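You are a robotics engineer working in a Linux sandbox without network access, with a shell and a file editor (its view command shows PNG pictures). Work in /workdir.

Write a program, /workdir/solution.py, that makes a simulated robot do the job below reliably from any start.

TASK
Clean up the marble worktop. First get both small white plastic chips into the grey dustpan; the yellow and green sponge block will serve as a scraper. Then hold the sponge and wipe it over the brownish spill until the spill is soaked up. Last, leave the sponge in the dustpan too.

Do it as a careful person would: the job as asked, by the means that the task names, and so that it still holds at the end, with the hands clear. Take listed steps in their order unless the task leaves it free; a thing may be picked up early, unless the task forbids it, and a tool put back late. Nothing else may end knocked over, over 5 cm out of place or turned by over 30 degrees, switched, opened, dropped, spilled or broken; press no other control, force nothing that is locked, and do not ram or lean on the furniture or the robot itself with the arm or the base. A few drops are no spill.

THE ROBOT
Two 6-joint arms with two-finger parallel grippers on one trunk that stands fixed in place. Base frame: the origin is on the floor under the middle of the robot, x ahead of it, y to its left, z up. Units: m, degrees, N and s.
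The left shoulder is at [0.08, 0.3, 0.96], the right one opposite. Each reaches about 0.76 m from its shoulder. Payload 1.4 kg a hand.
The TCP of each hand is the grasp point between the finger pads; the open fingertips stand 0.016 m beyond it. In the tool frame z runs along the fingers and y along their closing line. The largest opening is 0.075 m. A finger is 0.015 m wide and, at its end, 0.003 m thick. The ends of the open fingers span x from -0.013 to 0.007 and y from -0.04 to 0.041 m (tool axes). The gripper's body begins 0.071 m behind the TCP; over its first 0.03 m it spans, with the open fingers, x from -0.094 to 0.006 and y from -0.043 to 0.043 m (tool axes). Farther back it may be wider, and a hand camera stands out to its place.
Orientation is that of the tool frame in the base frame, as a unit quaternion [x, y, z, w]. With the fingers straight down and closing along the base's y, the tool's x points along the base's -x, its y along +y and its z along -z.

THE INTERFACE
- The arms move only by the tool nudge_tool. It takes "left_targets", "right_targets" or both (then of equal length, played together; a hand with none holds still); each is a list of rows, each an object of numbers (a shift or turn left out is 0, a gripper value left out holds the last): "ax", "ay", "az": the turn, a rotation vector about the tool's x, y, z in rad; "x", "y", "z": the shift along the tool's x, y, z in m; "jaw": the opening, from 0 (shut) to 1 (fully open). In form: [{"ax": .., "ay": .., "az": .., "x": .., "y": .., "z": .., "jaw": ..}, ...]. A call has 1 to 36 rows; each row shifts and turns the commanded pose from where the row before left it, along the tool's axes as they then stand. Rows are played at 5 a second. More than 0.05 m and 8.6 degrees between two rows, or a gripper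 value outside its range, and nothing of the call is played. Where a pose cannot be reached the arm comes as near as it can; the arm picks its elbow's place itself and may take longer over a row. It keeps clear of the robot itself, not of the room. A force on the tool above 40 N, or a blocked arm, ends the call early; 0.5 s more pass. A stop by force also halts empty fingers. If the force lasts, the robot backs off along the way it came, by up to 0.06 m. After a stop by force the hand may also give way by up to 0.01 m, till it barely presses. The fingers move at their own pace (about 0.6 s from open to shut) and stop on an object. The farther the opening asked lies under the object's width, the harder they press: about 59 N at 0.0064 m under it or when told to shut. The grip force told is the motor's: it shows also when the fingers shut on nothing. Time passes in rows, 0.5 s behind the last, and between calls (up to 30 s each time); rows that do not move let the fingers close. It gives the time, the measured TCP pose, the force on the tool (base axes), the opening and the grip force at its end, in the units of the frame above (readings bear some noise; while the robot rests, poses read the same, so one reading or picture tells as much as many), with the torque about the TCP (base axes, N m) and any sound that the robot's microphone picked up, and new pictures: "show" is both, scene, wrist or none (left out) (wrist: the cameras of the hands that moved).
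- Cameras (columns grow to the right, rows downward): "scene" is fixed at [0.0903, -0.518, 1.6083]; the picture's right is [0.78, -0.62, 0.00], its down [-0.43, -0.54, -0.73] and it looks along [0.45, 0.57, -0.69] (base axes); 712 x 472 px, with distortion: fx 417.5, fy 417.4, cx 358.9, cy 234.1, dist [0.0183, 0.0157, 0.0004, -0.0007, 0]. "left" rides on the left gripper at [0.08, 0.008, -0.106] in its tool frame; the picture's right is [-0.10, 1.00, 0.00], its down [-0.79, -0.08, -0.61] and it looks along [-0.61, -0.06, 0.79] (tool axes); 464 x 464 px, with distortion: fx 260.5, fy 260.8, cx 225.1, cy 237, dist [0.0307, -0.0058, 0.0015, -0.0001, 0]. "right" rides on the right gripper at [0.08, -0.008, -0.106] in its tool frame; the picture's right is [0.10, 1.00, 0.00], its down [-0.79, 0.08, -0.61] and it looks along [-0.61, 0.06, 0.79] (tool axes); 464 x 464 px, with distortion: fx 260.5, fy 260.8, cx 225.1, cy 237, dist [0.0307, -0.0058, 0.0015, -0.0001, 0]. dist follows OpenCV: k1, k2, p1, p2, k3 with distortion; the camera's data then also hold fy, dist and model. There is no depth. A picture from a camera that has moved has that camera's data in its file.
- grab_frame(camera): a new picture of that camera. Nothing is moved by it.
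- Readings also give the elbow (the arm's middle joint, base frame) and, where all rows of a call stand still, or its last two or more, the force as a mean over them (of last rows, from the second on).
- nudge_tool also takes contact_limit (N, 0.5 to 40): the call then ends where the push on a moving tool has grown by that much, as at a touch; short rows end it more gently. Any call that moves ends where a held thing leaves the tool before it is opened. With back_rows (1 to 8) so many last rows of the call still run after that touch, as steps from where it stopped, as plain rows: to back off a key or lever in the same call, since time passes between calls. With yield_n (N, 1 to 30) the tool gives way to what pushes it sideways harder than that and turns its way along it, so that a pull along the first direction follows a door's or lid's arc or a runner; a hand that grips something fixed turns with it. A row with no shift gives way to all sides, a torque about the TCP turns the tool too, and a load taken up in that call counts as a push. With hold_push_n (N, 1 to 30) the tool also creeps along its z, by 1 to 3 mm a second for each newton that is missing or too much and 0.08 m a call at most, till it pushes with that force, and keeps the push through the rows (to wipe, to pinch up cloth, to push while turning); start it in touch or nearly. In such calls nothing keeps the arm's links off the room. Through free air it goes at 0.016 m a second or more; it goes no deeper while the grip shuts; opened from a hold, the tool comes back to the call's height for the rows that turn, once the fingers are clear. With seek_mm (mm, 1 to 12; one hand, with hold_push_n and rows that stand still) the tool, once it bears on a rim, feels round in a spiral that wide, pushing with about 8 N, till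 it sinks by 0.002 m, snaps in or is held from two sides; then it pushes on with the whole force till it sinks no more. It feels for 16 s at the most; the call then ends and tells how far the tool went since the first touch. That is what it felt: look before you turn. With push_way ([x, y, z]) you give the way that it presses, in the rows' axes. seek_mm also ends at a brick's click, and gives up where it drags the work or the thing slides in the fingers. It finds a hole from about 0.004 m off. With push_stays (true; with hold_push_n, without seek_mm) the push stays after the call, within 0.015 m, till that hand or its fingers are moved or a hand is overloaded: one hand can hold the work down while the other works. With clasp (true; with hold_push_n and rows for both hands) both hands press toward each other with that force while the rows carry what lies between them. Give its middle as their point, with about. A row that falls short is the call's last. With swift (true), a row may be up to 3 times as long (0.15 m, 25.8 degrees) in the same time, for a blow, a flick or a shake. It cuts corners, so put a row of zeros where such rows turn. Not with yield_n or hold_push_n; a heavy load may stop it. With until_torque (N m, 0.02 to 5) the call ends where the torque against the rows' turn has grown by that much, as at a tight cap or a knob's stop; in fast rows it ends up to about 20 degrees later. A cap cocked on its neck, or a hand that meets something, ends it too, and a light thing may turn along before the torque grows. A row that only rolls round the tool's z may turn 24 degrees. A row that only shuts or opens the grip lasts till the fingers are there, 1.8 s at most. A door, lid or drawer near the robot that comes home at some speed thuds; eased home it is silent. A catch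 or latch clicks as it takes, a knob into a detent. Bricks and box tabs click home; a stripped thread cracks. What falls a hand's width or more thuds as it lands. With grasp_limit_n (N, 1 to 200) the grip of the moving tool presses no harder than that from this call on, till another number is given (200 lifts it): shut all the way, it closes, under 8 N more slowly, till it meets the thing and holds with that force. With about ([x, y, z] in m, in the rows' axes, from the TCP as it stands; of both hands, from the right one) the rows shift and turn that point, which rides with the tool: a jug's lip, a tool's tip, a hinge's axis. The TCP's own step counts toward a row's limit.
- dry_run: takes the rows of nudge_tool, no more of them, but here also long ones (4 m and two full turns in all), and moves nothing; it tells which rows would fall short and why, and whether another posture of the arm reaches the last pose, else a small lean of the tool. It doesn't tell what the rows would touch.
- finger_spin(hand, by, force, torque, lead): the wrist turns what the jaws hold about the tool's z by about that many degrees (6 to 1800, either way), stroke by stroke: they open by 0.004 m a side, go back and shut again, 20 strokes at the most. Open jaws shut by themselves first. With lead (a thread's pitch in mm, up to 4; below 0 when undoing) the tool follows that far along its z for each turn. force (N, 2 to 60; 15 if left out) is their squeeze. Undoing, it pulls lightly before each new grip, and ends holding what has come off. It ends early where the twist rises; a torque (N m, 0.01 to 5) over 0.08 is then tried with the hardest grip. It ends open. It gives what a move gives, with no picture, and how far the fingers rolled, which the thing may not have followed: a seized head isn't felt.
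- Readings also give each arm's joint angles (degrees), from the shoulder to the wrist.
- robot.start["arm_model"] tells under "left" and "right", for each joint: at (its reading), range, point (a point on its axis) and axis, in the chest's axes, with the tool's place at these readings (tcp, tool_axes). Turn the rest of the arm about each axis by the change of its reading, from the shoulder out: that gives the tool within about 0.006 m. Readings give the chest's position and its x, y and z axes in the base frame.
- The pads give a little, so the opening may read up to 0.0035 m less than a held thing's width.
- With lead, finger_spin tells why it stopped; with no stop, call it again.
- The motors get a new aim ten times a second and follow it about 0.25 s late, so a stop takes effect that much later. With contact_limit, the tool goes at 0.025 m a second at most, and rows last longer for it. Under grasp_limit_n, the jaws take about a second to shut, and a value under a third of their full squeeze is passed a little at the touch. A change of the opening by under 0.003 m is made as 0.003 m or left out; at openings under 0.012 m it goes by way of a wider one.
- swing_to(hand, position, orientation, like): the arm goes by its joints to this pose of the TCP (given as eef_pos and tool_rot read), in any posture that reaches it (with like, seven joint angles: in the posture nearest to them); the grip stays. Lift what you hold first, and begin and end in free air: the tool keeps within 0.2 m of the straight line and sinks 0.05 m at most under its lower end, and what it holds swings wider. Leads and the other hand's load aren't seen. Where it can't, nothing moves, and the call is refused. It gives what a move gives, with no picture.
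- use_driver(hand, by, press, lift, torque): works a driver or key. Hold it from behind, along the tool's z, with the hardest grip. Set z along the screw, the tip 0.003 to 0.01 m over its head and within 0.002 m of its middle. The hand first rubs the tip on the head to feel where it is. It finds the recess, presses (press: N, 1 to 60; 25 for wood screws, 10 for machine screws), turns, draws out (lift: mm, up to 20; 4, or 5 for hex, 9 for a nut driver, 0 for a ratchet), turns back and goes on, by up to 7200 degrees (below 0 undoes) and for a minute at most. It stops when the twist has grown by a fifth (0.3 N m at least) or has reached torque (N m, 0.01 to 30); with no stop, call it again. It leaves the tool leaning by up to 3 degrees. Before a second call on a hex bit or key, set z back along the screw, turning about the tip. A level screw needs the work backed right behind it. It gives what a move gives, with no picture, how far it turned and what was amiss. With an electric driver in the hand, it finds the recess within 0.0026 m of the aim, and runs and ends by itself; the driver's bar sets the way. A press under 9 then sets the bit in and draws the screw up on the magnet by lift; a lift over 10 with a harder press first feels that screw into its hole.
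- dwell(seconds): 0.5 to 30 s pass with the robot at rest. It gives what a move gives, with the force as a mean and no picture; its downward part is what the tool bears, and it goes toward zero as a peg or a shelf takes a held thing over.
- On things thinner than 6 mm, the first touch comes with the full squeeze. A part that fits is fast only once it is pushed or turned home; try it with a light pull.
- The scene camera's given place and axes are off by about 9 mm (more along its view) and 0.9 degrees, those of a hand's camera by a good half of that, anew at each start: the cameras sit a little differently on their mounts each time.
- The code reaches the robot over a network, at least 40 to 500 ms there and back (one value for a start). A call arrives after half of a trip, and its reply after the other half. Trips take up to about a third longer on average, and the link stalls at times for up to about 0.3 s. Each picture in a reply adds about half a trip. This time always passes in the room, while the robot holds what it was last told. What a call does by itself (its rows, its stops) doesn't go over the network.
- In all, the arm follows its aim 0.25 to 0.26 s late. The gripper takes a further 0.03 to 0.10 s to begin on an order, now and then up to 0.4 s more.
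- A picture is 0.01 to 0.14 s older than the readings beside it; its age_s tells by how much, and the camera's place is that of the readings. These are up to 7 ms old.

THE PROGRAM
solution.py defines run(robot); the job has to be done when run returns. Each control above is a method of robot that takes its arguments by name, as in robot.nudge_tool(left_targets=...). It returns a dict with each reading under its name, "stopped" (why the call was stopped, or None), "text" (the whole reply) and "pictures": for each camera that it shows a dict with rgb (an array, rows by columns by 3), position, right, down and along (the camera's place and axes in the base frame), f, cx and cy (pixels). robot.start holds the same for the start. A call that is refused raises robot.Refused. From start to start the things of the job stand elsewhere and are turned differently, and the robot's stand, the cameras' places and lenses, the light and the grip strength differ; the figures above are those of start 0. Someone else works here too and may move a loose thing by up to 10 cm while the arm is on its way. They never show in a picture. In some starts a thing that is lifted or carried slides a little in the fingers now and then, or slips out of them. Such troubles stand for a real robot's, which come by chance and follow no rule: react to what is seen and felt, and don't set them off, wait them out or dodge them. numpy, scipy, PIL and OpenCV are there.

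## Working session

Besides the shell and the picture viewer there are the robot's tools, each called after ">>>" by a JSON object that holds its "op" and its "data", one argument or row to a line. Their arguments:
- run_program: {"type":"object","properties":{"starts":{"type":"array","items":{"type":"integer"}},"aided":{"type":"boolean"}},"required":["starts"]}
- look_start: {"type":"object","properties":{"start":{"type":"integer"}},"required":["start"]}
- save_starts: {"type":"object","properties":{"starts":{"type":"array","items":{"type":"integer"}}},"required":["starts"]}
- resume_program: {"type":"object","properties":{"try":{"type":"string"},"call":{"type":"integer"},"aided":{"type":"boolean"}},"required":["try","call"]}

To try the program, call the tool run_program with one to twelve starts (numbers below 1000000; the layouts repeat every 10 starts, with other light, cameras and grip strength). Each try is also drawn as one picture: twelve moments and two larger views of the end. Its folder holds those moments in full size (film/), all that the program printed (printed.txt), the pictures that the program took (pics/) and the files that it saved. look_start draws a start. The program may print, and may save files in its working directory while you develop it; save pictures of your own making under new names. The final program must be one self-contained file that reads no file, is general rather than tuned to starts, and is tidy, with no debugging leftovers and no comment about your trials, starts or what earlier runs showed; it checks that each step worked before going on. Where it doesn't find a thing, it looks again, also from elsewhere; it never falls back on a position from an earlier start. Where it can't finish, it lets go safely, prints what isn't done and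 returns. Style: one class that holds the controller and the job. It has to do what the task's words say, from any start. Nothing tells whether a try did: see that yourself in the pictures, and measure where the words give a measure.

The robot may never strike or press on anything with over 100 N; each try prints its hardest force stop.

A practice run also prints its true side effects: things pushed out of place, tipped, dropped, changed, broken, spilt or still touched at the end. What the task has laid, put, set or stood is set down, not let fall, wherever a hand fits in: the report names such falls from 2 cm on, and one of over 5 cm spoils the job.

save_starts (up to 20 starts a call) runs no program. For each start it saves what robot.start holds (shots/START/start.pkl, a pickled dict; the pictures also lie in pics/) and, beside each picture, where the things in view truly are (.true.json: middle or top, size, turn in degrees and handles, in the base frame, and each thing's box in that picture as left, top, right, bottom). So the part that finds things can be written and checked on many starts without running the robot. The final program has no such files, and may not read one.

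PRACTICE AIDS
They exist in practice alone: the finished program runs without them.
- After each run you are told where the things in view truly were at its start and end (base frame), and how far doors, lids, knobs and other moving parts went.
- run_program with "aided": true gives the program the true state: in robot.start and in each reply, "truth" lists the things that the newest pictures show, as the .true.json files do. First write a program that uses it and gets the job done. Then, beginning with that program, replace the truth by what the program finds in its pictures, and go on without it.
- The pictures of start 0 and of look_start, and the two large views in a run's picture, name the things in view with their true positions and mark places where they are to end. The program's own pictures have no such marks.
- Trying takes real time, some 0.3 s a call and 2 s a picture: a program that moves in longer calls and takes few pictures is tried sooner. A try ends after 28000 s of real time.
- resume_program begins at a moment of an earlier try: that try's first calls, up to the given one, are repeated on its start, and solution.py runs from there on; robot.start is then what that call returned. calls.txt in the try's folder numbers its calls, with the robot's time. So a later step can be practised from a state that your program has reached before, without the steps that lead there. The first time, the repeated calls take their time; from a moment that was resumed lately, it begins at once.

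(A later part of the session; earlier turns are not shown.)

```bash
cd /workdir; ls; ls dev runs; cat dev/p_head.py
```

```text
dev
pics
runs
shots
solution.py
start0
dev:
a1.py
base.py
common.py
e1.py
e2.py
e3.py
e4.py
k2.py
kin.py
mk.sh
p_head.py
p_see.py
t1.py
t2.py
t3.py
t4.py

runs:
002_start5
003_start5
004_start5
005_start5
"""Clean the worktop: scrape both chips into the dustpan, wipe up the spill, stow the sponge.

The dustpan opens toward the worktop's edge, so the left hand turns it to face the chips.
The sponge goes to the right hand by way of the worktop, and that hand scrapes the chips in.
The left hand then puts the dustpan back, wipes up the spill and lays the sponge in the pan.

Lengths are in metres and angles in degrees, in the base frame. A tool attitude is an azimuth
(the compass direction that the fingers point to) and a tilt (forward from straight down).
"""
import cv2
import numpy as np
from scipy.optimize import least_squares
from scipy.spatial.transform import Rotation

TOP = 0.92                                   # height of the worktop
SPONGE = np.array([0.096, 0.066, 0.032])     # length, width, height
PAD = 0.008                                  # thickness of the sponge's green layer
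CHIP = np.array([0.034, 0.016, 0.016])
PAN_HALF_DEPTH, PAN_HALF_WIDTH = 0.11, 0.122
PAN_LIP, PAN_WALL, PAN_HANDLE = 0.041, 0.046, 0.233
MAP_X, MAP_Y, CELL = (0.34, 0.90), (-0.60, 0.66), 0.002   # the top view's extent and cell size
UP = np.array([0.0, 0.0, 1.0])


def heading(angle):
    """Level unit vector of a compass direction."""
    angle = np.radians(angle)
    return np.stack([np.cos(angle), np.sin(angle), 0 * angle], -1)


def bearing(vector):
    return np.degrees(np.arctan2(vector[..., 1], vector[..., 0]))


def nearest_turn(angle, to, period=180):
    """The equivalent of an angle that lies nearest to another."""
    return (angle - to + period / 2) % period - period / 2 + to


def placed(points, x, y, yaw):
    """Points of a thing's own frame in the base frame, for one pose or arrays of poses."""
    x, y, yaw = (np.asarray(v, float)[..., None] for v in (x, y, np.radians(yaw)))
    a, b, h = np.asarray(points, float).T
    return np.stack(np.broadcast_arrays(x + a * np.cos(yaw) - b * np.sin(yaw),
                                        y + a * np.sin(yaw) + b * np.cos(yaw), TOP + h), -1)


def rounded_box(length, width, low, high, radius=0.006):
    """Outline points of an upright box with rounded corners."""
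    ring = [np.sign(heading(q + 45)) * [length / 2 - radius, width / 2 - radius, 0] + radius * heading(q + a)
            for q in (0, 90, 180, 270) for a in (0, 30, 60, 90)]
    return np.vstack([np.array(ring) + h * UP for h in (low, high)])


def project(cam, points):
    rel = np.asarray(points, float) - cam["position"]
    depth = np.maximum(rel @ cam["along"], 1e-3)
    x, y = rel @ cam["right"] / depth, rel @ cam["down"] / depth
    k1, k2, p1, p2, k3 = cam["dist"]
    r2 = np.minimum(x * x + y * y, 3.0)
    gain = 1 + r2 * (k1 + r2 * (k2 + r2 * k3))
    u = x * gain + 2 * p1 * x * y + p2 * (r2 + 2 * x * x)
    v = y * gain + p1 * (r2 + 2 * y * y) + 2 * p2 * x * y
    return np.stack([cam["f"] * u + cam["cx"], cam["fy"] * v + cam["cy"]], -1)


def cast(cam, pixels, z):
    """Where the rays through these pixels meet a level plane."""
    matrix = np.array([[cam["f"], 0, cam["cx"]], [0, cam["fy"], cam["cy"]], [0, 0, 1]])
    flat = cv2.undistortPoints(np.asarray(pixels, float).reshape(-1, 1, 2), matrix, np.asarray(cam["dist"]))[:, 0]
    rays = flat[:, :1] * cam["right"] + flat[:, 1:] * cam["down"] + cam["along"]
    return cam["position"] + rays * (z - cam["position"][2]) / np.minimum(rays[:, 2:], -1e-3)


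def sample(image, pixels):
    """Image values at fractional pixels of any array shape; NaN outside the image."""
    pixels = np.asarray(pixels, np.float32)
    flat = pixels.reshape(-1, 2)
    rows = np.resize(flat, (len(flat) // 1024 + 1, 1024, 2))
    values = cv2.remap(image, rows, None, cv2.INTER_LINEAR, borderValue=(np.nan,) * 4)
    return values.reshape(-1, *image.shape[2:])[:len(flat)].reshape(pixels.shape[:-1] + image.shape[2:])


def moved_camera(cam, shift, turn, pivot):
    """The camera after a turn (rotation vector, rad) about a point, and a shift."""
    rot = Rotation.from_rotvec(turn).as_matrix()
    axes = {name: rot @ cam[name] for name in ("right", "down", "along")}
    return {**cam, **axes, "position": pivot + rot @ (cam["position"] - pivot) + shift}


def log_colours(cam):
    return np.log(cam["rgb"].astype(np.float32) + 8)


def blobs(mask, least):
    """Masks of the connected patches with at least so many pixels, the largest first."""
    count, labels, stats, _ = cv2.connectedComponentsWithStats(mask.astype(np.uint8))
    order = sorted(range(1, count), key=lambda i: -stats[i, cv2.CC_STAT_AREA])
    return [labels == i for i in order if stats[i, cv2.CC_STAT_AREA] >= least]


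def morph(mask, operation, size):
    disc = cv2.getStructuringElement(cv2.MORPH_ELLIPSE, (size, size))
    return cv2.morphologyEx(mask.astype(np.uint8), operation, disc) > 0
```

```bash
cd /workdir; cat dev/p_see.py; cat dev/base.py; cat dev/common.py; cat dev/t2.py
```

```text
    # ------------------------------------------------------------------ reading pictures

    @staticmethod
    def top_view(cam, z=TOP):
        """The picture's log colours laid out on the worktop, and each cell's place."""
        grid = np.stack(np.meshgrid(np.arange(*MAP_X, CELL), np.arange(*MAP_Y, CELL), [z], indexing="ij"), -1)[:, :, 0]
        return sample(log_colours(cam), project(cam, grid)), grid

    def find_edge(self, cam):
        """The worktop's front edge, from its blue band: x as a polynomial of y."""
        view, grid = self.top_view(cam)
        view = cv2.GaussianBlur(view, (9, 1), 0)
        blue = np.nan_to_num(view[..., 2] - view[..., 0])
        step = np.zeros_like(blue)
        step[:-3] = np.clip(blue[:-3] - blue[3:], 0, 0.3) * (blue[:-3] > 0.12)
        ys = grid[0, :, 1]
        lines = [(slope, x) for slope in np.arange(-0.12, 0.121, 0.005) for x in np.arange(0.37, 0.62, CELL)]
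        rows = np.rint((np.array(lines) @ np.stack([ys, np.ones_like(ys)]) - MAP_X[0]) / CELL).astype(int)
        scores = step[rows.clip(0, len(step) - 1), np.arange(len(ys))].mean(1)
        slope, x = lines[int(np.argmax(scores))]
        return np.array([slope, x + 0.003]) if scores.max() > 0.03 else None

    @staticmethod
    def sponge_masks(cam, near, within):
        """Masks of the sponge's green layer and of all of it, within a distance of a place."""
        r, g, b = np.moveaxis(cv2.GaussianBlur(log_colours(cam), (0, 0), 0.6), -1, 0)
        green = morph((g - r > 0.15) & (g - b > 0.05), cv2.MORPH_OPEN, 2)
        yellow = morph(((r + g) / 2 - b > 0.55) & (r - g < 0.25) & ~green, cv2.MORPH_OPEN, 3)
        for whole in blobs(morph(green | yellow, cv2.MORPH_CLOSE, 5), 60):
            pad = blobs(morph(green & whole, cv2.MORPH_CLOSE, 3), 20)
            if pad:
                spot = cast(cam, np.argwhere(pad[0]).mean(0)[::-1], TOP + SPONGE[2])[0]
                if (np.abs(spot[:2] - near[:2]) < within).all():
                    return pad[0], whole
        return None

    def fit_sponge(self, cam, near, within, pivot=None):
        """The sponge's pose from its outlines, or None.

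        For a hand camera, pivot is the TCP: the hand's true lean and height are then fitted too.
        "standing" tells that it is on a long side, with its green face to the left of its yaw.
        """
        masks = self.sponge_masks(cam, near, within)
        if masks is None:
            return None
        ways = heading(np.arange(0, 360, 15))[:, :2].T
        reach, clipped = [], []
        for mask in masks:
            pixels = np.argwhere(mask)[:, ::-1]
            outermost = pixels[np.argmax(pixels @ ways, 0)]
            reach.append((pixels @ ways).max(0) + 0.3)
            clipped.append(((outermost < 2) | (outermost > np.array(mask.shape[::-1]) - 3)).any(1))
        flat = [rounded_box(*SPONGE[:2], low, SPONGE[2]) for low in (SPONGE[2] - PAD, 0.001)]
        standing = [box[:, [0, 2, 1]] + [0, -SPONGE[2] / 2, SPONGE[1] / 2] for box in flat]

        def misses(v, boxes):
            view = cam if pivot is None else moved_camera(cam, -v[3] * UP, [v[4], v[5], 0], pivot)
            out = []
            for box, seen, cut, weight in zip(boxes, reach, clipped, (1.0, 0.4)):
                miss = (project(view, placed(box, v[0], v[1], v[2] * 100)) @ ways).max(0) - seen
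                out.append(weight * np.where(cut, np.minimum(miss, 0), miss))
            return np.concatenate(out + [v[3:] / [0.004, 0.04, 0.04]])

        middle = cast(cam, np.argwhere(masks[1]).mean(0)[::-1], TOP + SPONGE[2] / 2)[0]
        span = np.sqrt(masks[1].sum())
        best = None
        for boxes, yaws in ((flat, (0, 45, 90, 135)), (standing, range(0, 360, 60))):
            for yaw in yaws:
                fit = least_squares(misses, [*middle[:2], yaw / 100, 0, 0, 0], args=(boxes,), loss="soft_l1",
                                    x_scale=[0.01, 0.01, 0.1, 0.01, 0.05, 0.05], max_nfev=30)
                misfit = np.abs(fit.fun[:-3]).mean() / span * (1.0 if boxes is flat else 1.5)
                if best is None or misfit < best["misfit"]:
                    best = {"at": np.array([*fit.x[:2], TOP + fit.x[3]]), "yaw": fit.x[2] * 100, "misfit": misfit,
                            "standing": boxes is standing, "lean": fit.x[4:], "whole": not np.any(clipped[0])}
            if best["misfit"] < 0.015:
                break
        return best

    @staticmethod
    def pan_edges():
        """Points along the dustpan's edges, the way across each, and which side is the brighter."""
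        d, w = PAN_HALF_DEPTH, PAN_HALF_WIDTH
        lines = [((-d, 0.002 - w, 0), (-d, w - 0.002, 0), (-1, 0, 0), 1),
                 ((PAN_LIP - d, 0.01 - w, 0.002), (PAN_LIP - d, w - 0.01, 0.002), (1, 0, 0), 1),
                 ((d, -w, PAN_WALL), (d, w, PAN_WALL), (1, 0, 0), 0)]
        for side in (-1, 1):
            lines += [((-d, side * (w - 0.002), 0), (PAN_LIP - d, side * w, 0.01), (0, side, 0), 1),
                      ((PAN_LIP - d, side * w, 0.01), (0.05, side * w, PAN_WALL), (0, side, 0), 0),
                      ((0.05, side * w, PAN_WALL), (d, side * w, PAN_WALL), (0, side, 0), 0)]
        return (np.vstack([np.linspace(a, b, 16) for a, b, _, _ in lines]),
                np.repeat([line[2] for line in lines], 16, 0), np.repeat([line[3] for line in lines], 16))

    def find_pan(self, cam, edge, yaw_near):
        """The dustpan's middle and the way from its lip to its handle as (x, y, yaw), or None."""
        grey = log_colours(cam).mean(2)
        view, grid = self.top_view(cam)
        plain = np.where(view[..., 2] - view[..., 0] > 0.3, np.nan, view.mean(2))[::2, ::2].astype(np.float32)
        across = np.linspace(-0.09, 0.09, 7)
        strips = np.array([(g - PAN_HALF_DEPTH, s, 0) for g in (-0.008, 0.02, 0.055) for s in across])
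        spots = grid[::3, ::3].reshape(-1, 3)
        spots = spots[(np.abs(spots[:, 0] - edge - 0.14) < 0.13) & (np.abs(spots[:, 1]) < 0.3)]
        guesses = []
        for yaw in yaw_near + np.arange(-60, 61, 5):
            cells = (placed(strips, spots[:, 0], spots[:, 1], yaw)[..., 1::-1] - [MAP_Y[0], MAP_X[0]]) / (2 * CELL)
            before, lip, floor = np.moveaxis(sample(plain, cells).reshape(-1, 3, len(across)), 1, 0)
            scores = np.nan_to_num(np.clip(before - lip, -0.3, 0.4) + np.clip(floor - lip, -0.3, 0.4)
                                   - np.abs(lip - np.sort(lip, 1)[:, 2:3]).clip(0, 0.4)).mean(1)
            guesses += [(scores[i], *spots[i, :2], yaw) for i in np.argsort(-scores)[:3]]
        points, ways, signed = self.pan_edges()

        def match(poses):
            inner, outer = (sample(grey, project(cam, placed(points + k * ways, *poses.T))) for k in (-0.002, 0.002))
            step = np.nan_to_num(outer - inner)
            return np.tanh(np.where(signed, step, np.abs(step)) / 0.25).mean(1)

        def climb(pose):
            around = np.stack(np.meshgrid(*[np.arange(-2, 3)] * 3), -1).reshape(-1, 3)
            slides = pose + np.outer(np.arange(-0.04, 0.041, 0.002), heading(pose[2] + 90))
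            pose = slides[np.argmax(match(slides))]
            for size in (0.002, 0.002, 0.001, 0.0005):
                poses = pose + around * [size, size, size * 500]
                pose = poses[np.argmax(match(poses))]
            return pose

        poses = np.array([climb(np.array(guess[1:])) for guess in sorted(guesses, reverse=True)[:8]])
        scores = match(poses)
        self.last_score = scores.max()
        return poses[np.argmax(scores)] if scores.max() > 0.35 else None

    def find_chips(self, cam, edge):
        """Places of the things that look like chips, the likeliest first."""
        grey = log_colours(cam).mean(2)
        view, grid = self.top_view(cam, TOP + CHIP[2])
        level = np.nan_to_num(view.min(2), nan=5.0)
        bump = cv2.GaussianBlur(level, (0, 0), 2.0) - cv2.GaussianBlur(level, (0, 0), 7.0)
        peaks = (bump == cv2.dilate(bump, np.ones((9, 9)))) & (bump > 0.015) & np.isfinite(view[..., 0])
        peaks &= (grid[..., 0] > edge) & (grid[..., 0] < edge + 0.33) & (np.ptp(view, axis=2) < 0.25)
        face = np.array([(0, 0), (0, 0.004), (0, -0.004)] + [(a, b) for a in (-0.0135, 0.0135) for b in (-0.004, 0.004)])
        holes = np.array([(-0.008, 0), (0.008, 0)])
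        rim = np.array([(a, b) for a in (-0.012, 0, 0.012) for b in (-0.0125, 0.0125)]
                       + [(a, b) for a in (-0.022, 0.022) for b in (-0.005, 0.005)])
        model = np.c_[np.vstack([face, holes, rim]), np.full(19, CHIP[2])]
        offsets = np.arange(-0.009, 0.0091, 0.0015)
        dx, dy, yaws = (v.ravel() for v in np.meshgrid(offsets, offsets, np.arange(0, 180, 15)))
        found = []
        for spot in grid[peaks][np.argsort(-bump[peaks])[:60]]:
            points = placed(model, spot[0] + dx, spot[1] + dy, yaws)
            # A side that faces the camera hides the worktop next to it: look beside its foot.
            facing = (points[:, 9:] - points[:, :1]) @ ((cam["position"] - spot) * [1, 1, 0]) > 0
            points[:, 9:, 2] -= facing * CHIP[2]
            values = sample(grey, project(cam, points))
            bright = np.sort(values[:, :7])[:, 1:].mean(1)
            standout = bright - np.sort(values[:, 9:])[:, -4:].mean(1)
            dots = bright - values[:, 7:9].max(1)
            scores = np.nan_to_num(np.clip(standout, -1, 0.3) + 0.5 * np.clip(dots, 0, 0.4) - values[:, :7].std(1), nan=-1)
            i = int(np.argmax(scores))
            found.append((scores[i], np.array([*points[i, 0, :2], TOP]), standout[i], dots[i]))
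        chips = []
        for item in sorted(found, key=lambda item: -item[0]):
            if all(np.linalg.norm(item[1] - other[1]) > 0.015 for other in chips):
                chips.append(item)
        return chips

    def brownness(self, cam):
        """How much browner than the marble each cell of the top view is."""
        view, grid = self.top_view(cam)
        r, g, b = np.moveaxis(cv2.GaussianBlur(view, (0, 0), 0.8), -1, 0)
        tint = (r + g) / 2 - b
        strip = (np.abs(grid[..., 0] - 0.6) < 0.07) & np.isfinite(tint)
        tint = np.nan_to_num(tint - np.median(tint[strip]))
        return np.where((r - g > -0.04) & (r - g < 0.3), tint, 0), grid

import numpy as np, cv2, pickle, time
from scipy.spatial.transform import Rotation as Rot
np.set_printoptions(precision=4,suppress=True,linewidth=200)
def toolR(az,tilt,roll=0):
    return (Rot.from_euler('z',az,degrees=True)*Rot.from_euler('y',-tilt,degrees=True)).as_matrix()@np.diag([-1.,1,-1])@Rot.from_euler('z',roll,degrees=True).as_matrix()
class B:
    def __init__(s,robot):
        s.r=robot; s.o=dict(robot.start); s.log=[]; s.truth=robot.start.get('truth')
    def take(s,o):
        s.o.update(o)
        if o.get('truth'): s.truth=o['truth']
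        if o.get('pictures'): s.log.append(o)
        return o
    def pose(s,h): return np.array(s.o[h+'_eef_pos']),Rot.from_quat(s.o[h+'_tool_rot']).as_matrix()
    def rows(s,h,wps,step=0.03,astep=6,jaw=None):
        p,R=s.pose(h); rows=[]
        for p1,R1 in wps:
            p1=np.array(p1,float); rv=Rot.from_matrix(R.T@R1).as_rotvec()
            n=int(max(1,np.ceil(np.linalg.norm(p1-p)/step),np.ceil(np.degrees(np.linalg.norm(rv))/astep)))
            d=(p1-p)/n; dR=Rot.from_rotvec(rv/n).as_matrix()
            for i in range(n):
                t=R.T@d; row=dict(zip(('x','y','z','ax','ay','az'),map(float,np.r_[t,rv/n])))
                if jaw is not None: row['jaw']=jaw
                rows.append(row); R=R@dR
            p=p1
        return rows
    def play(s,h,rows,**kw):
        for i in range(0,len(rows),36):
            o=s.take(s.r.nudge_tool(**{h+'_targets':rows[i:i+36]},**kw))
            if o['stopped']: print('  STOP',o['stopped']); break
        return o
    def go(s,h,wps,step=0.03,astep=6,jaw=None,tag='',**kw):
        o=s.play(h,s.rows(h,wps,step,astep,jaw),**kw)
        p,R=s.pose(h)
        print('%6.1f'%o['time'],tag,h,'at',p,'err',(p-wps[-1][0])*1000,'rot',np.degrees(Rot.from_matrix(R@wps[-1][1].T).as_rotvec()).round(1),'F',o[h+'_wrist_force'],'w',o[h+'_width'],'g',o[h+'_grip_force'])
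        return o
    def jaw(s,h,v,**kw):
        o=s.play(h,[{'jaw':v}],**kw); print('jaw',h,v,o[h+'_width'],o[h+'_grip_force'],'F',o[h+'_wrist_force'],s.pose(h)[0]); return o
    def look(s,c): return s.take(s.r.grab_frame(camera=c))
    def thing(s,n): return [t for t in s.truth if t['name']==n]
    def save(s): pickle.dump(s.log,open('log.pkl','wb'))
def rep(b,names=('dustpan','sponge','corner block')):
    b.look('scene')
    for t in b.truth:
        if t['name'] in names: print('   T',t['name'][:6],t['centre'],t.get('yaw',''),t.get('tilt',''),t.get('foot_top_z',''),t.get('corners',''),t.get('top_z',''))
def u(a): return np.array([np.cos(np.radians(a)),np.sin(np.radians(a)),0])
def sponge(b,near):
    t=b.thing('sponge')[0]; c=np.array(t['corners'])[:,:2]
    e=max((c[1]-c[0],c[2]-c[1]),key=np.linalg.norm); a=np.degrees(np.arctan2(e[1],e[0]))
    return np.array(t['centre']),(a-near+90)%180-90+near
def pick(b,h,near,tilt=40,back=0.015,z=0.944,**kw):
    c,a=sponge(b,near); G=c-back*u(a); G[2]=z; R=toolR(a,tilt)
    b.go(h,[(G+[0,0,0.07],R)],jaw=1.0); b.go(h,[(G+[0,0,0.035],R)]); b.go(h,[(G+[0,0,0.035],R)],show='wrist')
    b.go(h,[(G,R)],step=0.01); b.go(h,[(G,R)],show='wrist')
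    b.jaw(h,0.0,show='wrist',**kw); b.play(h,[{'x':0}]*4,show='wrist'); print(b.o[h+'_width'],b.o[h+'_grip_force']); rep(b,('sponge',))
    return G,a
class Arm:
    def __init__(s,m,chest=np.array([0,0,0.96])):
        idx=[0,1,3,4,5,6]
        s.at=np.radians(np.array(m['at'])[idx]); s.axis=np.array(m['axis'])[idx]; s.axis/=np.linalg.norm(s.axis,axis=1)[:,None]
        s.pt=np.array(m['point'])[idx]+chest; s.rng=np.radians(np.array(m['range'])[idx])
        s.tcp=np.array(m['tcp'])+chest; s.R=np.array(m['tool_axes']).T
    def fk(s,q):
        R=np.eye(3); t=np.zeros(3); A=[];P=[]
        for a,p,d in zip(s.axis,s.pt,q-s.at):
            A.append(R@a); P.append(R@p+t)
            Rj=Rot.from_rotvec(a*d).as_matrix()
            t=R@(p-Rj@p)+t; R=R@Rj
        return R@s.tcp+t,R@s.R,np.array(A),np.array(P)
    def ik(s,p,R,q=None,n=60,margin=0.03):
        q=(s.at if q is None else q).copy()
        for i in range(n):
            t,Rt,A,P=s.fk(q)
            e=np.r_[p-t,0.3*Rot.from_matrix(R@Rt.T).as_rotvec()]
            if np.linalg.norm(e)<1e-4: break
            J=np.vstack([np.cross(A,t-P).T,0.3*A.T])
            dq=J.T@np.linalg.solve(J@J.T+1e-4*np.eye(6),e)
            dq*=min(1,0.4/np.abs(dq).max())
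            q=np.clip(q+dq,s.rng[:,0]+margin,s.rng[:,1]-margin)
        return q,np.linalg.norm(e)
import pickle as _pk
MODEL={'left': {'at': [-0.22, 7.93, 0.0, 118.3, 53.75, 90.28, -0.23], 'range': [[-148.0, 173.0], [-88.0, 118.0], [0.0, 0.0], [2.0, 175.0], [-88.0, 88.0], [2.0, 178.0], [-118.0, 118.0]], 'point': [[0.06, 0.3, -0.0409], [0.08, 0.3001, 0.0], [0.08, 0.3001, 0.0], [0.1164, 0.3002, 0.2615], [0.3495, 0.3011, 0.1651], [0.389, 0.3012, 0.0911], [0.3495, 0.3013, 0.0558]], 'axis': [[0.0, 0.0, -1.0], [-0.0038, 1.0, 0.0], [0.0, 0.0, 0.0], [-0.0038, 1.0, 0.0], [-0.0038, 1.0, 0.0], [1.0, 0.0038, 0.0003], [-0.0003, -0.0048, 1.0]], 'slides': [False, False, False, False, False, False, False], 'tcp': [0.3056, 0.3019, -0.0752], 'tool_axes': [[-1.0, 0.0002, -0.0003], [0.0002, 1.0, 0.0048], [0.0003, 0.0048, -1.0]]}, 'right': {'at': [-0.17, 7.93, 0.0, 118.34, 53.55, 90.21, -0.2], 'range': [[-148.0, 173.0], [-88.0, 118.0], [0.0, 0.0], [2.0, 175.0], [-88.0, 88.0], [2.0, 178.0], [-118.0, 118.0]], 'point': [[0.06, -0.3, -0.0409], [0.08, -0.3, 0.0], [0.08, -0.3, 0.0], [0.1164, -0.3001, 0.2615], [0.3494, -0.3008, 0.1649], [0.3892, -0.3009, 0.091], [0.3498, -0.301, 0.0556]], 'axis': [[0.0, 0.0, 1.0], [0.0029, 1.0, 0.0], [0.0, 0.0, 0.0], [0.0029, 1.0, 0.0], [0.0029, 1.0, 0.0], [-1.0, 0.0029, -0.0031], [0.0031, -0.0037, -1.0]], 'slides': [False, False, False, False, False, False, False], 'tcp': [0.3062, -0.3015, -0.0755], 'tool_axes': [[-1.0, -0.0006, -0.0031], [-0.0006, 1.0, -0.0037], [0.0031, -0.0037, -1.0]]}}
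ARM={h:Arm(MODEL[h]) for h in MODEL}
def travel(b,h,p,R,**kw):
    A=ARM[h]; q0,_=A.ik(*b.pose(h)); q1,e=A.ik(np.array(p,float),R)
    if e>1e-3: print('  UNREACHABLE',p,e)
    n=int(np.degrees(np.abs(q1-q0)).max()/8)+1
    return b.go(h,[A.fk(q0+(q1-q0)*k/n)[:2] for k in range(1,n+1)],step=0.04,astep=8,**kw)
import numpy as np, cv2, pickle, json
from scipy.spatial.transform import Rotation as Rot
def load(s): return pickle.load(open(f'/workdir/shots/{s}/start.pkl','rb'))
def truth(s): return json.load(open(f'/workdir/shots/{s}/pics/000_scene.true.json'))['things']
def project(pic,P):
    P=np.asarray(P,float)-np.asarray(pic['position'])
    z=P@np.asarray(pic['along']); x=P@np.asarray(pic['right'])/z; y=P@np.asarray(pic['down'])/z
    k1,k2,p1,p2,k3=pic['dist']; r2=x*x+y*y; g=1+k1*r2+k2*r2**2+k3*r2**3
    xd=x*g+2*p1*x*y+p2*(r2+2*x*x); yd=y*g+p1*(r2+2*y*y)+2*p2*x*y
    return np.stack([pic['f']*xd+pic['cx'],pic['fy']*yd+pic['cy']],-1)
def topview(pic,z=0.92,x0=0.35,x1=1.0,y0=-0.55,y1=0.6,res=0.001):
    xs=np.arange(x1,x0,-res); ys=np.arange(y1,y0,-res)
    X,Y=np.meshgrid(xs,ys,indexing='ij')
    uv=project(pic,np.stack([X,Y,np.full_like(X,z)],-1)).astype(np.float32)
    return cv2.remap(pic['rgb'],uv[...,0],uv[...,1],cv2.INTER_CUBIC)
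import sys,time
exec(open('p_head.py').read()+'class J:\n'+open('p_see.py').read())
from common import load,truth
np.set_printoptions(precision=3,suppress=True,linewidth=200)
j=J(); what=sys.argv[1]
for s in range(60):
    p=load(s)['pictures']['scene']; T=truth(s); t0=time.time()
    e=j.find_edge(p)
    pan=[t for t in T if t['name']=='dustpan'][0]
    if what=='pan':
        q=j.find_pan(p,e[1],0)
        print(s,'e',e,'pan',None if q is None else q-[pan['centre'][0]-0.0615,pan['centre'][1],0],'lip-edge',None if q is None else round(q[0]-0.11-np.polyval(e,q[1]),3),'%.2f'%j.last_score,end=' ')
        sp=[t for t in T if t['name']=='sponge'][0]; f=j.fit_sponge(p,np.array([0.6,0.1]),[0.22,0.6])
        c=np.array(sp['corners']); a=bearing(max((c[1]-c[0],c[2]-c[1]),key=np.linalg.norm))
        print('sp',f and ((f['at']-sp['centre'])[:2],round(float(nearest_turn(f['yaw']-a,0))),round(float(f['misfit']),3),f['standing']),'%.1fs'%(time.time()-t0))
    if what=='chips':
        C=[t for t in T if t['name']=='corner block' and 'box' in t]
        P=[cast(p,[(t['box'][0]+t['box'][2])/2,(t['box'][1]+t['box'][3])/2],0.928)[0] for t in C]
        f=j.find_chips(p,e[1]); good=[x for x in f if any(np.linalg.norm((x[1]-q)[:2])<0.009 for q in P)]; bad=[x for x in f if not any(x is g for g in good)]
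        print(s,len(C),'good',*['%.2f(%.2f,%.2f)'%(x[0],x[2],x[3]) for x in good],'bad',*['%.2f(%.2f,%.2f)@%.2f,%.2f'%(x[0],x[2],x[3],*x[1][:2]) for x in bad[:1]],'%.1fs'%(time.time()-t0))
```

View /workdir/start0/pics/000_scene.png

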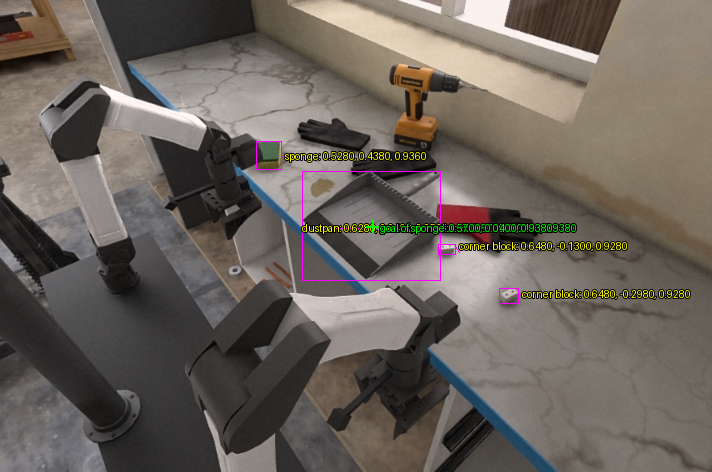

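```bash
cd /workdir; cat dev/t4.py; cat dev/t3.py; cat dev/e4.py; cat dev/a1.py; cat shots/0/pics/000_scene.true.json | head -c 3000; ls runs/005_start5 runs/005_start5/pics
```

```text
exec(open('p_head.py').read()+'class J:\n'+open('p_see.py').read())
from common import load,truth
import pickle
np.set_printoptions(precision=2,suppress=True,linewidth=200)
j=J(); S=[];Y=[];G=[];V=[]
for s in range(60):
    p=load(s)['pictures']['scene']; f=j.fit_sponge(p,np.array([0.6,0.1]),[0.22,0.6]); g,w=j.sponge_masks(p,np.array([0.6,0.1]),[0.22,0.6])
    L=log_colours(p); G.append(np.median(L[g][:,[1,1]]-L[g][:,[0,2]],0))
    t,grid=j.brownness(p); e=j.find_edge(p); pan=[t for t in truth(s) if t['name']=='dustpan'][0]['centre']
    m=(np.abs(grid[...,0]-pan[0]+0.06)<0.06)&(np.abs(grid[...,1]-pan[1]-0.19)<0.05)
    o=(np.abs(grid[...,0]-pan[0]+0.06)<0.09)&(grid[...,1]<pan[1]-0.15)
    v=np.sort(t[m])[::-1]; S.append([v[100],v[400],(v>0.25).sum()*4/100,np.sort(t[o])[-30]])
    y=w&~g; Y.append(np.percentile(L[y][:,:2].mean(1)-L[y][:,2],[50,90]))
print('green',np.percentile(G,[0,10,50,100],0)); print('spill p100,p400,area,veins\n',np.percentile(S,[0,10,50,90,100],0)); print('yellow',np.percentile(Y,[0,10,50,100],0))
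log=pickle.load(open('../runs/004_start5/log.pkl','rb'))
p=[o['pictures']['left'] for o in log if 'left' in o['pictures']][2]; L=log_colours(p)
r,g,b=np.moveaxis(cv2.GaussianBlur(L,(0,0),0.6),-1,0)
print(np.c_[p['rgb'][100:240:6,240],(g-r)[100:240:6,240],(g-b)[100:240:6,240]])
p=load(18)['pictures']['scene']; f=j.fit_sponge(p,np.array([0.6,0.1]),[0.22,0.6]); c=project(p,f['at']).astype(int); print(c)
p=load(3)['pictures']['scene']; f=j.fit_sponge(p,np.array([0.6,0.1]),[0.22,0.6]); c=project(p,f['at']).astype(int);print(p['rgb'][c[1]-8:c[1]+14,c[0]-6].T)
exec(open('p_head.py').read()+'class J:\n'+open('p_see.py').read())
from common import load,truth
j=J(); tiles=[]
for s in (4,9,13,17,19,21,23,25,29,30,32,33,45,46,47,49,50,51,55,57):
    p=load(s)['pictures']['scene']; T=truth(s); e=j.find_edge(p); f=j.find_chips(p,e[1])
    for t in T:
        if t['name']=='corner block' and 'box' in t:
            b=t['box']; c=np.array([(b[0]+b[2])/2,(b[1]+b[3])/2]); q=cast(p,c,0.928)[0]
            if any(np.linalg.norm((x[1]-q)[:2])<0.009 and x[0]>0.3 for x in f): continue
            im=cv2.resize(cv2.getRectSubPix(p['rgb'],(40,40),tuple(c)),None,fx=3.6,fy=3.6,interpolation=cv2.INTER_CUBIC)
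            for x in f[:8]:
                uv=(project(p,x[1]+[0,0,0.016])-c+20)*3.6; cv2.putText(im,'.%d'%(x[0]*100),tuple(uv.astype(int)),0,0.4,(255,0,255))
            cv2.putText(im,str(s),(2,12),0,0.5,(255,255,0)); tiles.append(im)
while len(tiles)%10: tiles.append(tiles[0]*0)
for s in (0,1,3,6,10,11,18,20,21,7):
    p=load(s)['pictures']['scene']; f=j.fit_sponge(p,np.array([0.6,0.1]),[0.22,0.6]); g,w=j.sponge_masks(p,np.array([0.6,0.1]),[0.22,0.6])
    c=project(p,f['at']+[0,0,0.016]).round().astype(int); im=cv2.resize(p['rgb'],None,fx=2,fy=2,interpolation=cv2.INTER_CUBIC)
    for m,col in ((w,(255,0,0)),(g,(0,0,255))):
        cs,_=cv2.findContours(cv2.resize(m.astype(np.uint8),None,fx=2,fy=2,interpolation=0),0,1); cv2.drawContours(im,cs,-1,col,1)
    for low in (0.024,0): 
        P=project(p,placed(rounded_box(0.096,0.066,low,0.032),*f['at'][:2],f['yaw']))*2+0.5; cv2.polylines(im,[cv2.convexHull(P.round().astype(np.int32))],True,(255,255,255))
    tiles.append(cv2.getRectSubPix(im,(144,144),tuple(map(float,c*2))))
cv2.imwrite('/tmp/v.png',np.vstack([np.hstack(tiles[i:i+10]) for i in range(0,len(tiles),10)])[...,::-1])
def run(robot):
    b=B(robot); rep(b)
    h='left'; p,R=b.pose(h)
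    b.go(h,[(p+[-0.04,0.02,0.07],toolR(-15,35))]); travel(b,h,[0.42,0.33,1.08],toolR(0,30)); rep(b)
    h='right'
    G,a=pick(b,h,0,tilt=42,back=0.02,z=0.942,grasp_limit_n=12)
    b.go(h,[(G+[0,0,0.04],toolR(a,42))],show='wrist'); rep(b,('sponge',))
    c,_=sponge(b,0); p,R=b.pose(h); off=R.T@(c-p); print('off',off)
    def T(c,az,z=0.939):
        R=toolR(az,42); return np.r_[c[:2],z]-R@off,R
    ch=min(b.thing('corner block'),key=lambda t:-t['centre'][1]); c=np.array(ch['centre'])
    d=u(112); st=c-0.06*d-0.015*u(22)
    b.go(h,[T(st,22,0.985)]); b.go(h,[T(st,22)],step=0.01); b.go(h,[T(st,22)],show='wrist'); rep(b)
    for k in (0.08,0.16,0.19,0.22,0.25,0.28,0.32):
        b.go(h,[T(st+k*d,22)],step=0.01,show='wrist'); rep(b)
    b.save()
from common import *
import sys
log=pickle.load(open(sys.argv[1]+'/log.pkl','rb'))
ims=[]
for o in log:
    for c,p in o['pictures'].items():
        if c=='scene': continue
        im=p['rgb'].copy()
        T=[]
        for t in o['truth']:
            if 'corners' in t: P=np.array(t['corners']); P[:,2]=t['top_z']
            elif 'size' in t:
                a=np.radians(t['yaw']); R=np.array([[np.cos(a),-np.sin(a)],[np.sin(a),np.cos(a)]])
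                P=np.array([np.r_[t['centre'][:2]+R@(np.array(t['size'][:2])/2*k),t['foot_top_z'][0 if t['name']=='dustpan' else 1]] for k in ([1,1],[1,-1],[-1,-1],[-1,1])])
            else: continue
            if ((P-p['position'])@p['along']).min()<0.02: continue
            cv2.polylines(im,[project(p,P).round().astype(np.int32)],True,(255,0,255),1)
        ims.append(im[::-1,::-1])
while len(ims)%4: ims.append(ims[0]*0)
cv2.imwrite('/tmp/v.png',cv2.resize(np.vstack([np.hstack(ims[i:i+4]) for i in range(0,len(ims),4)]),None,fx=0.85,fy=0.85,interpolation=cv2.INTER_AREA)[...,::-1])
{"time_s": 0.0, "things": [{"name": "corner block", "centre": [0.648, -0.13, 0.928], "size": [0.034, 0.016, 0.016], "yaw": 149.0, "tilt": 0, "foot_top_z": [0.92, 0.936], "box": [438, 244, 455, 254]}, {"name": "dustpan", "centre": [0.628, 0.04, 0.952], "size": [0.343, 0.245, 0.064], "yaw": -180.0, "tilt": 0, "foot_top_z": [0.92, 0.984], "handles": [[0.747, 0.04, 0.969]], "box": [302, 171, 440, 280]}, {"name": "corner block", "centre": [0.648, -0.298, 0.928], "size": [0.034, 0.016, 0.016], "yaw": 171.0, "tilt": 0, "foot_top_z": [0.92, 0.936], "box": [499, 288, 518, 303]}, {"name": "sponge", "centre": [0.528, 0.438, 0.936], "corners": [[0.528, 0.384, 0.923], [0.578, 0.458, 0.923], [0.528, 0.492, 0.937], [0.478, 0.418, 0.949]], "top_z": 0.952, "box": [256, 141, 281, 169]}, {"name": "top near drawer runner", "centre": [0.705, -0.356, 0.818], "handles": [[0.508, -0.356, 0.818]], "moves": "slides", "axis": [-1.0, 0.0, 0.0], "now": 0.0, "shut_open": [0.0, 0.4]}]}runs/005_start5:
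calls.txt
film
film.png
log.pkl
pics
printed.txt
solution.py

runs/005_start5/pics:
054_scene.json
054_scene.png
055_scene.json
055_scene.png
058_scene.json
058_scene.png
061_right.json
061_right.png
064_right.json
064_right.png
065_right.json
065_right.png
066_right.json
066_right.png
068_scene.json
068_scene.png
069_right.json
069_right.png
070_scene.json
070_scene.png
073_right.json
073_right.png
074_scene.json
074_scene.png
075_right.json
075_right.png
076_scene.json
076_scene.png
077_right.json
077_right.png
078_scene.json
078_scene.png
079_right.json
079_right.png
080_scene.json
080_scene.png
081_right.json
081_right.png
082_scene.json
082_scene.png
083_right.json
083_right.png
084_scene.json
084_scene.png
085_right.json
085_right.png
086_scene.json
086_scene.png
087_right.json
087_right.png
088_scene.json
088_scene.png
```

```bash
cd /workdir/dev; sed -i 's/y=w&~g; Y.append(\(.*\))$/y=w\&~g\n    if y.any(): Y.append(\1)/' t4.py; python3 t4.py; python3 a1.py ../runs/005_start5
```

```text
green [[0.25 0.18]
 [0.29 0.22]
 [0.44 0.32]
 [0.55 0.4 ]]
spill p100,p400,area,veins
 [[ 0.27  0.03  6.32  0.  ]
 [ 0.28  0.25 17.38  0.04]
 [ 0.3   0.28 21.72  0.05]
 [ 0.32  0.3  24.21  0.07]
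 [ 0.34  0.32 26.4   0.09]]
yellow [[0.57 0.6 ]
 [0.58 0.63]
 [0.63 0.69]
 [0.74 0.81]]
[[ 34.    36.    36.     0.03   0.02]
 [ 40.    35.    16.    -0.09   0.54]
 [ 65.    59.    29.    -0.09   0.61]
 [ 71.    63.    31.    -0.1    0.6 ]
 [ 70.    65.    33.    -0.08   0.58]
 [ 71.    65.    32.    -0.09   0.61]
 [ 74.    66.    32.    -0.1    0.61]
 [ 76.    69.    35.    -0.1    0.59]
 [ 69.    62.    31.    -0.1    0.6 ]
 [ 17.    29.    20.     0.38   0.3 ]
 [ 13.    29.    17.     0.6    0.41]
 [ 15.    32.    18.     0.6    0.45]
 [ 44.    62.    51.     0.31   0.18]
 [ 48.    64.    54.     0.27   0.16]
 [ 47.    66.    56.     0.29   0.15]
 [ 53.    72.    61.     0.28   0.14]
 [ 51.    68.    59.     0.25   0.13]
 [ 63.    84.    73.     0.27   0.13]
 [ 65.    91.    78.     0.29   0.14]
 [ 73.    96.    85.     0.25   0.11]
 [ 75.   100.    88.     0.26   0.12]
 [ 76.   100.    88.     0.26   0.12]
 [ 82.   105.    97.     0.21   0.07]
 [146.   149.   159.     0.02  -0.06]]
[389 222]
[[106 106 111 101  69  39  46  75 106 116 115 113 109 109 108 109 113 128 151 171 192 199]
 [139 138 143 133  96  59  58  77 101 106 102 101  97  96  96  99 105 124 149 170 191 198]
 [115 116 120 109  74  38  33  46  62  60  55  53  49  50  54  64  81 110 144 169 191 200]]
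```

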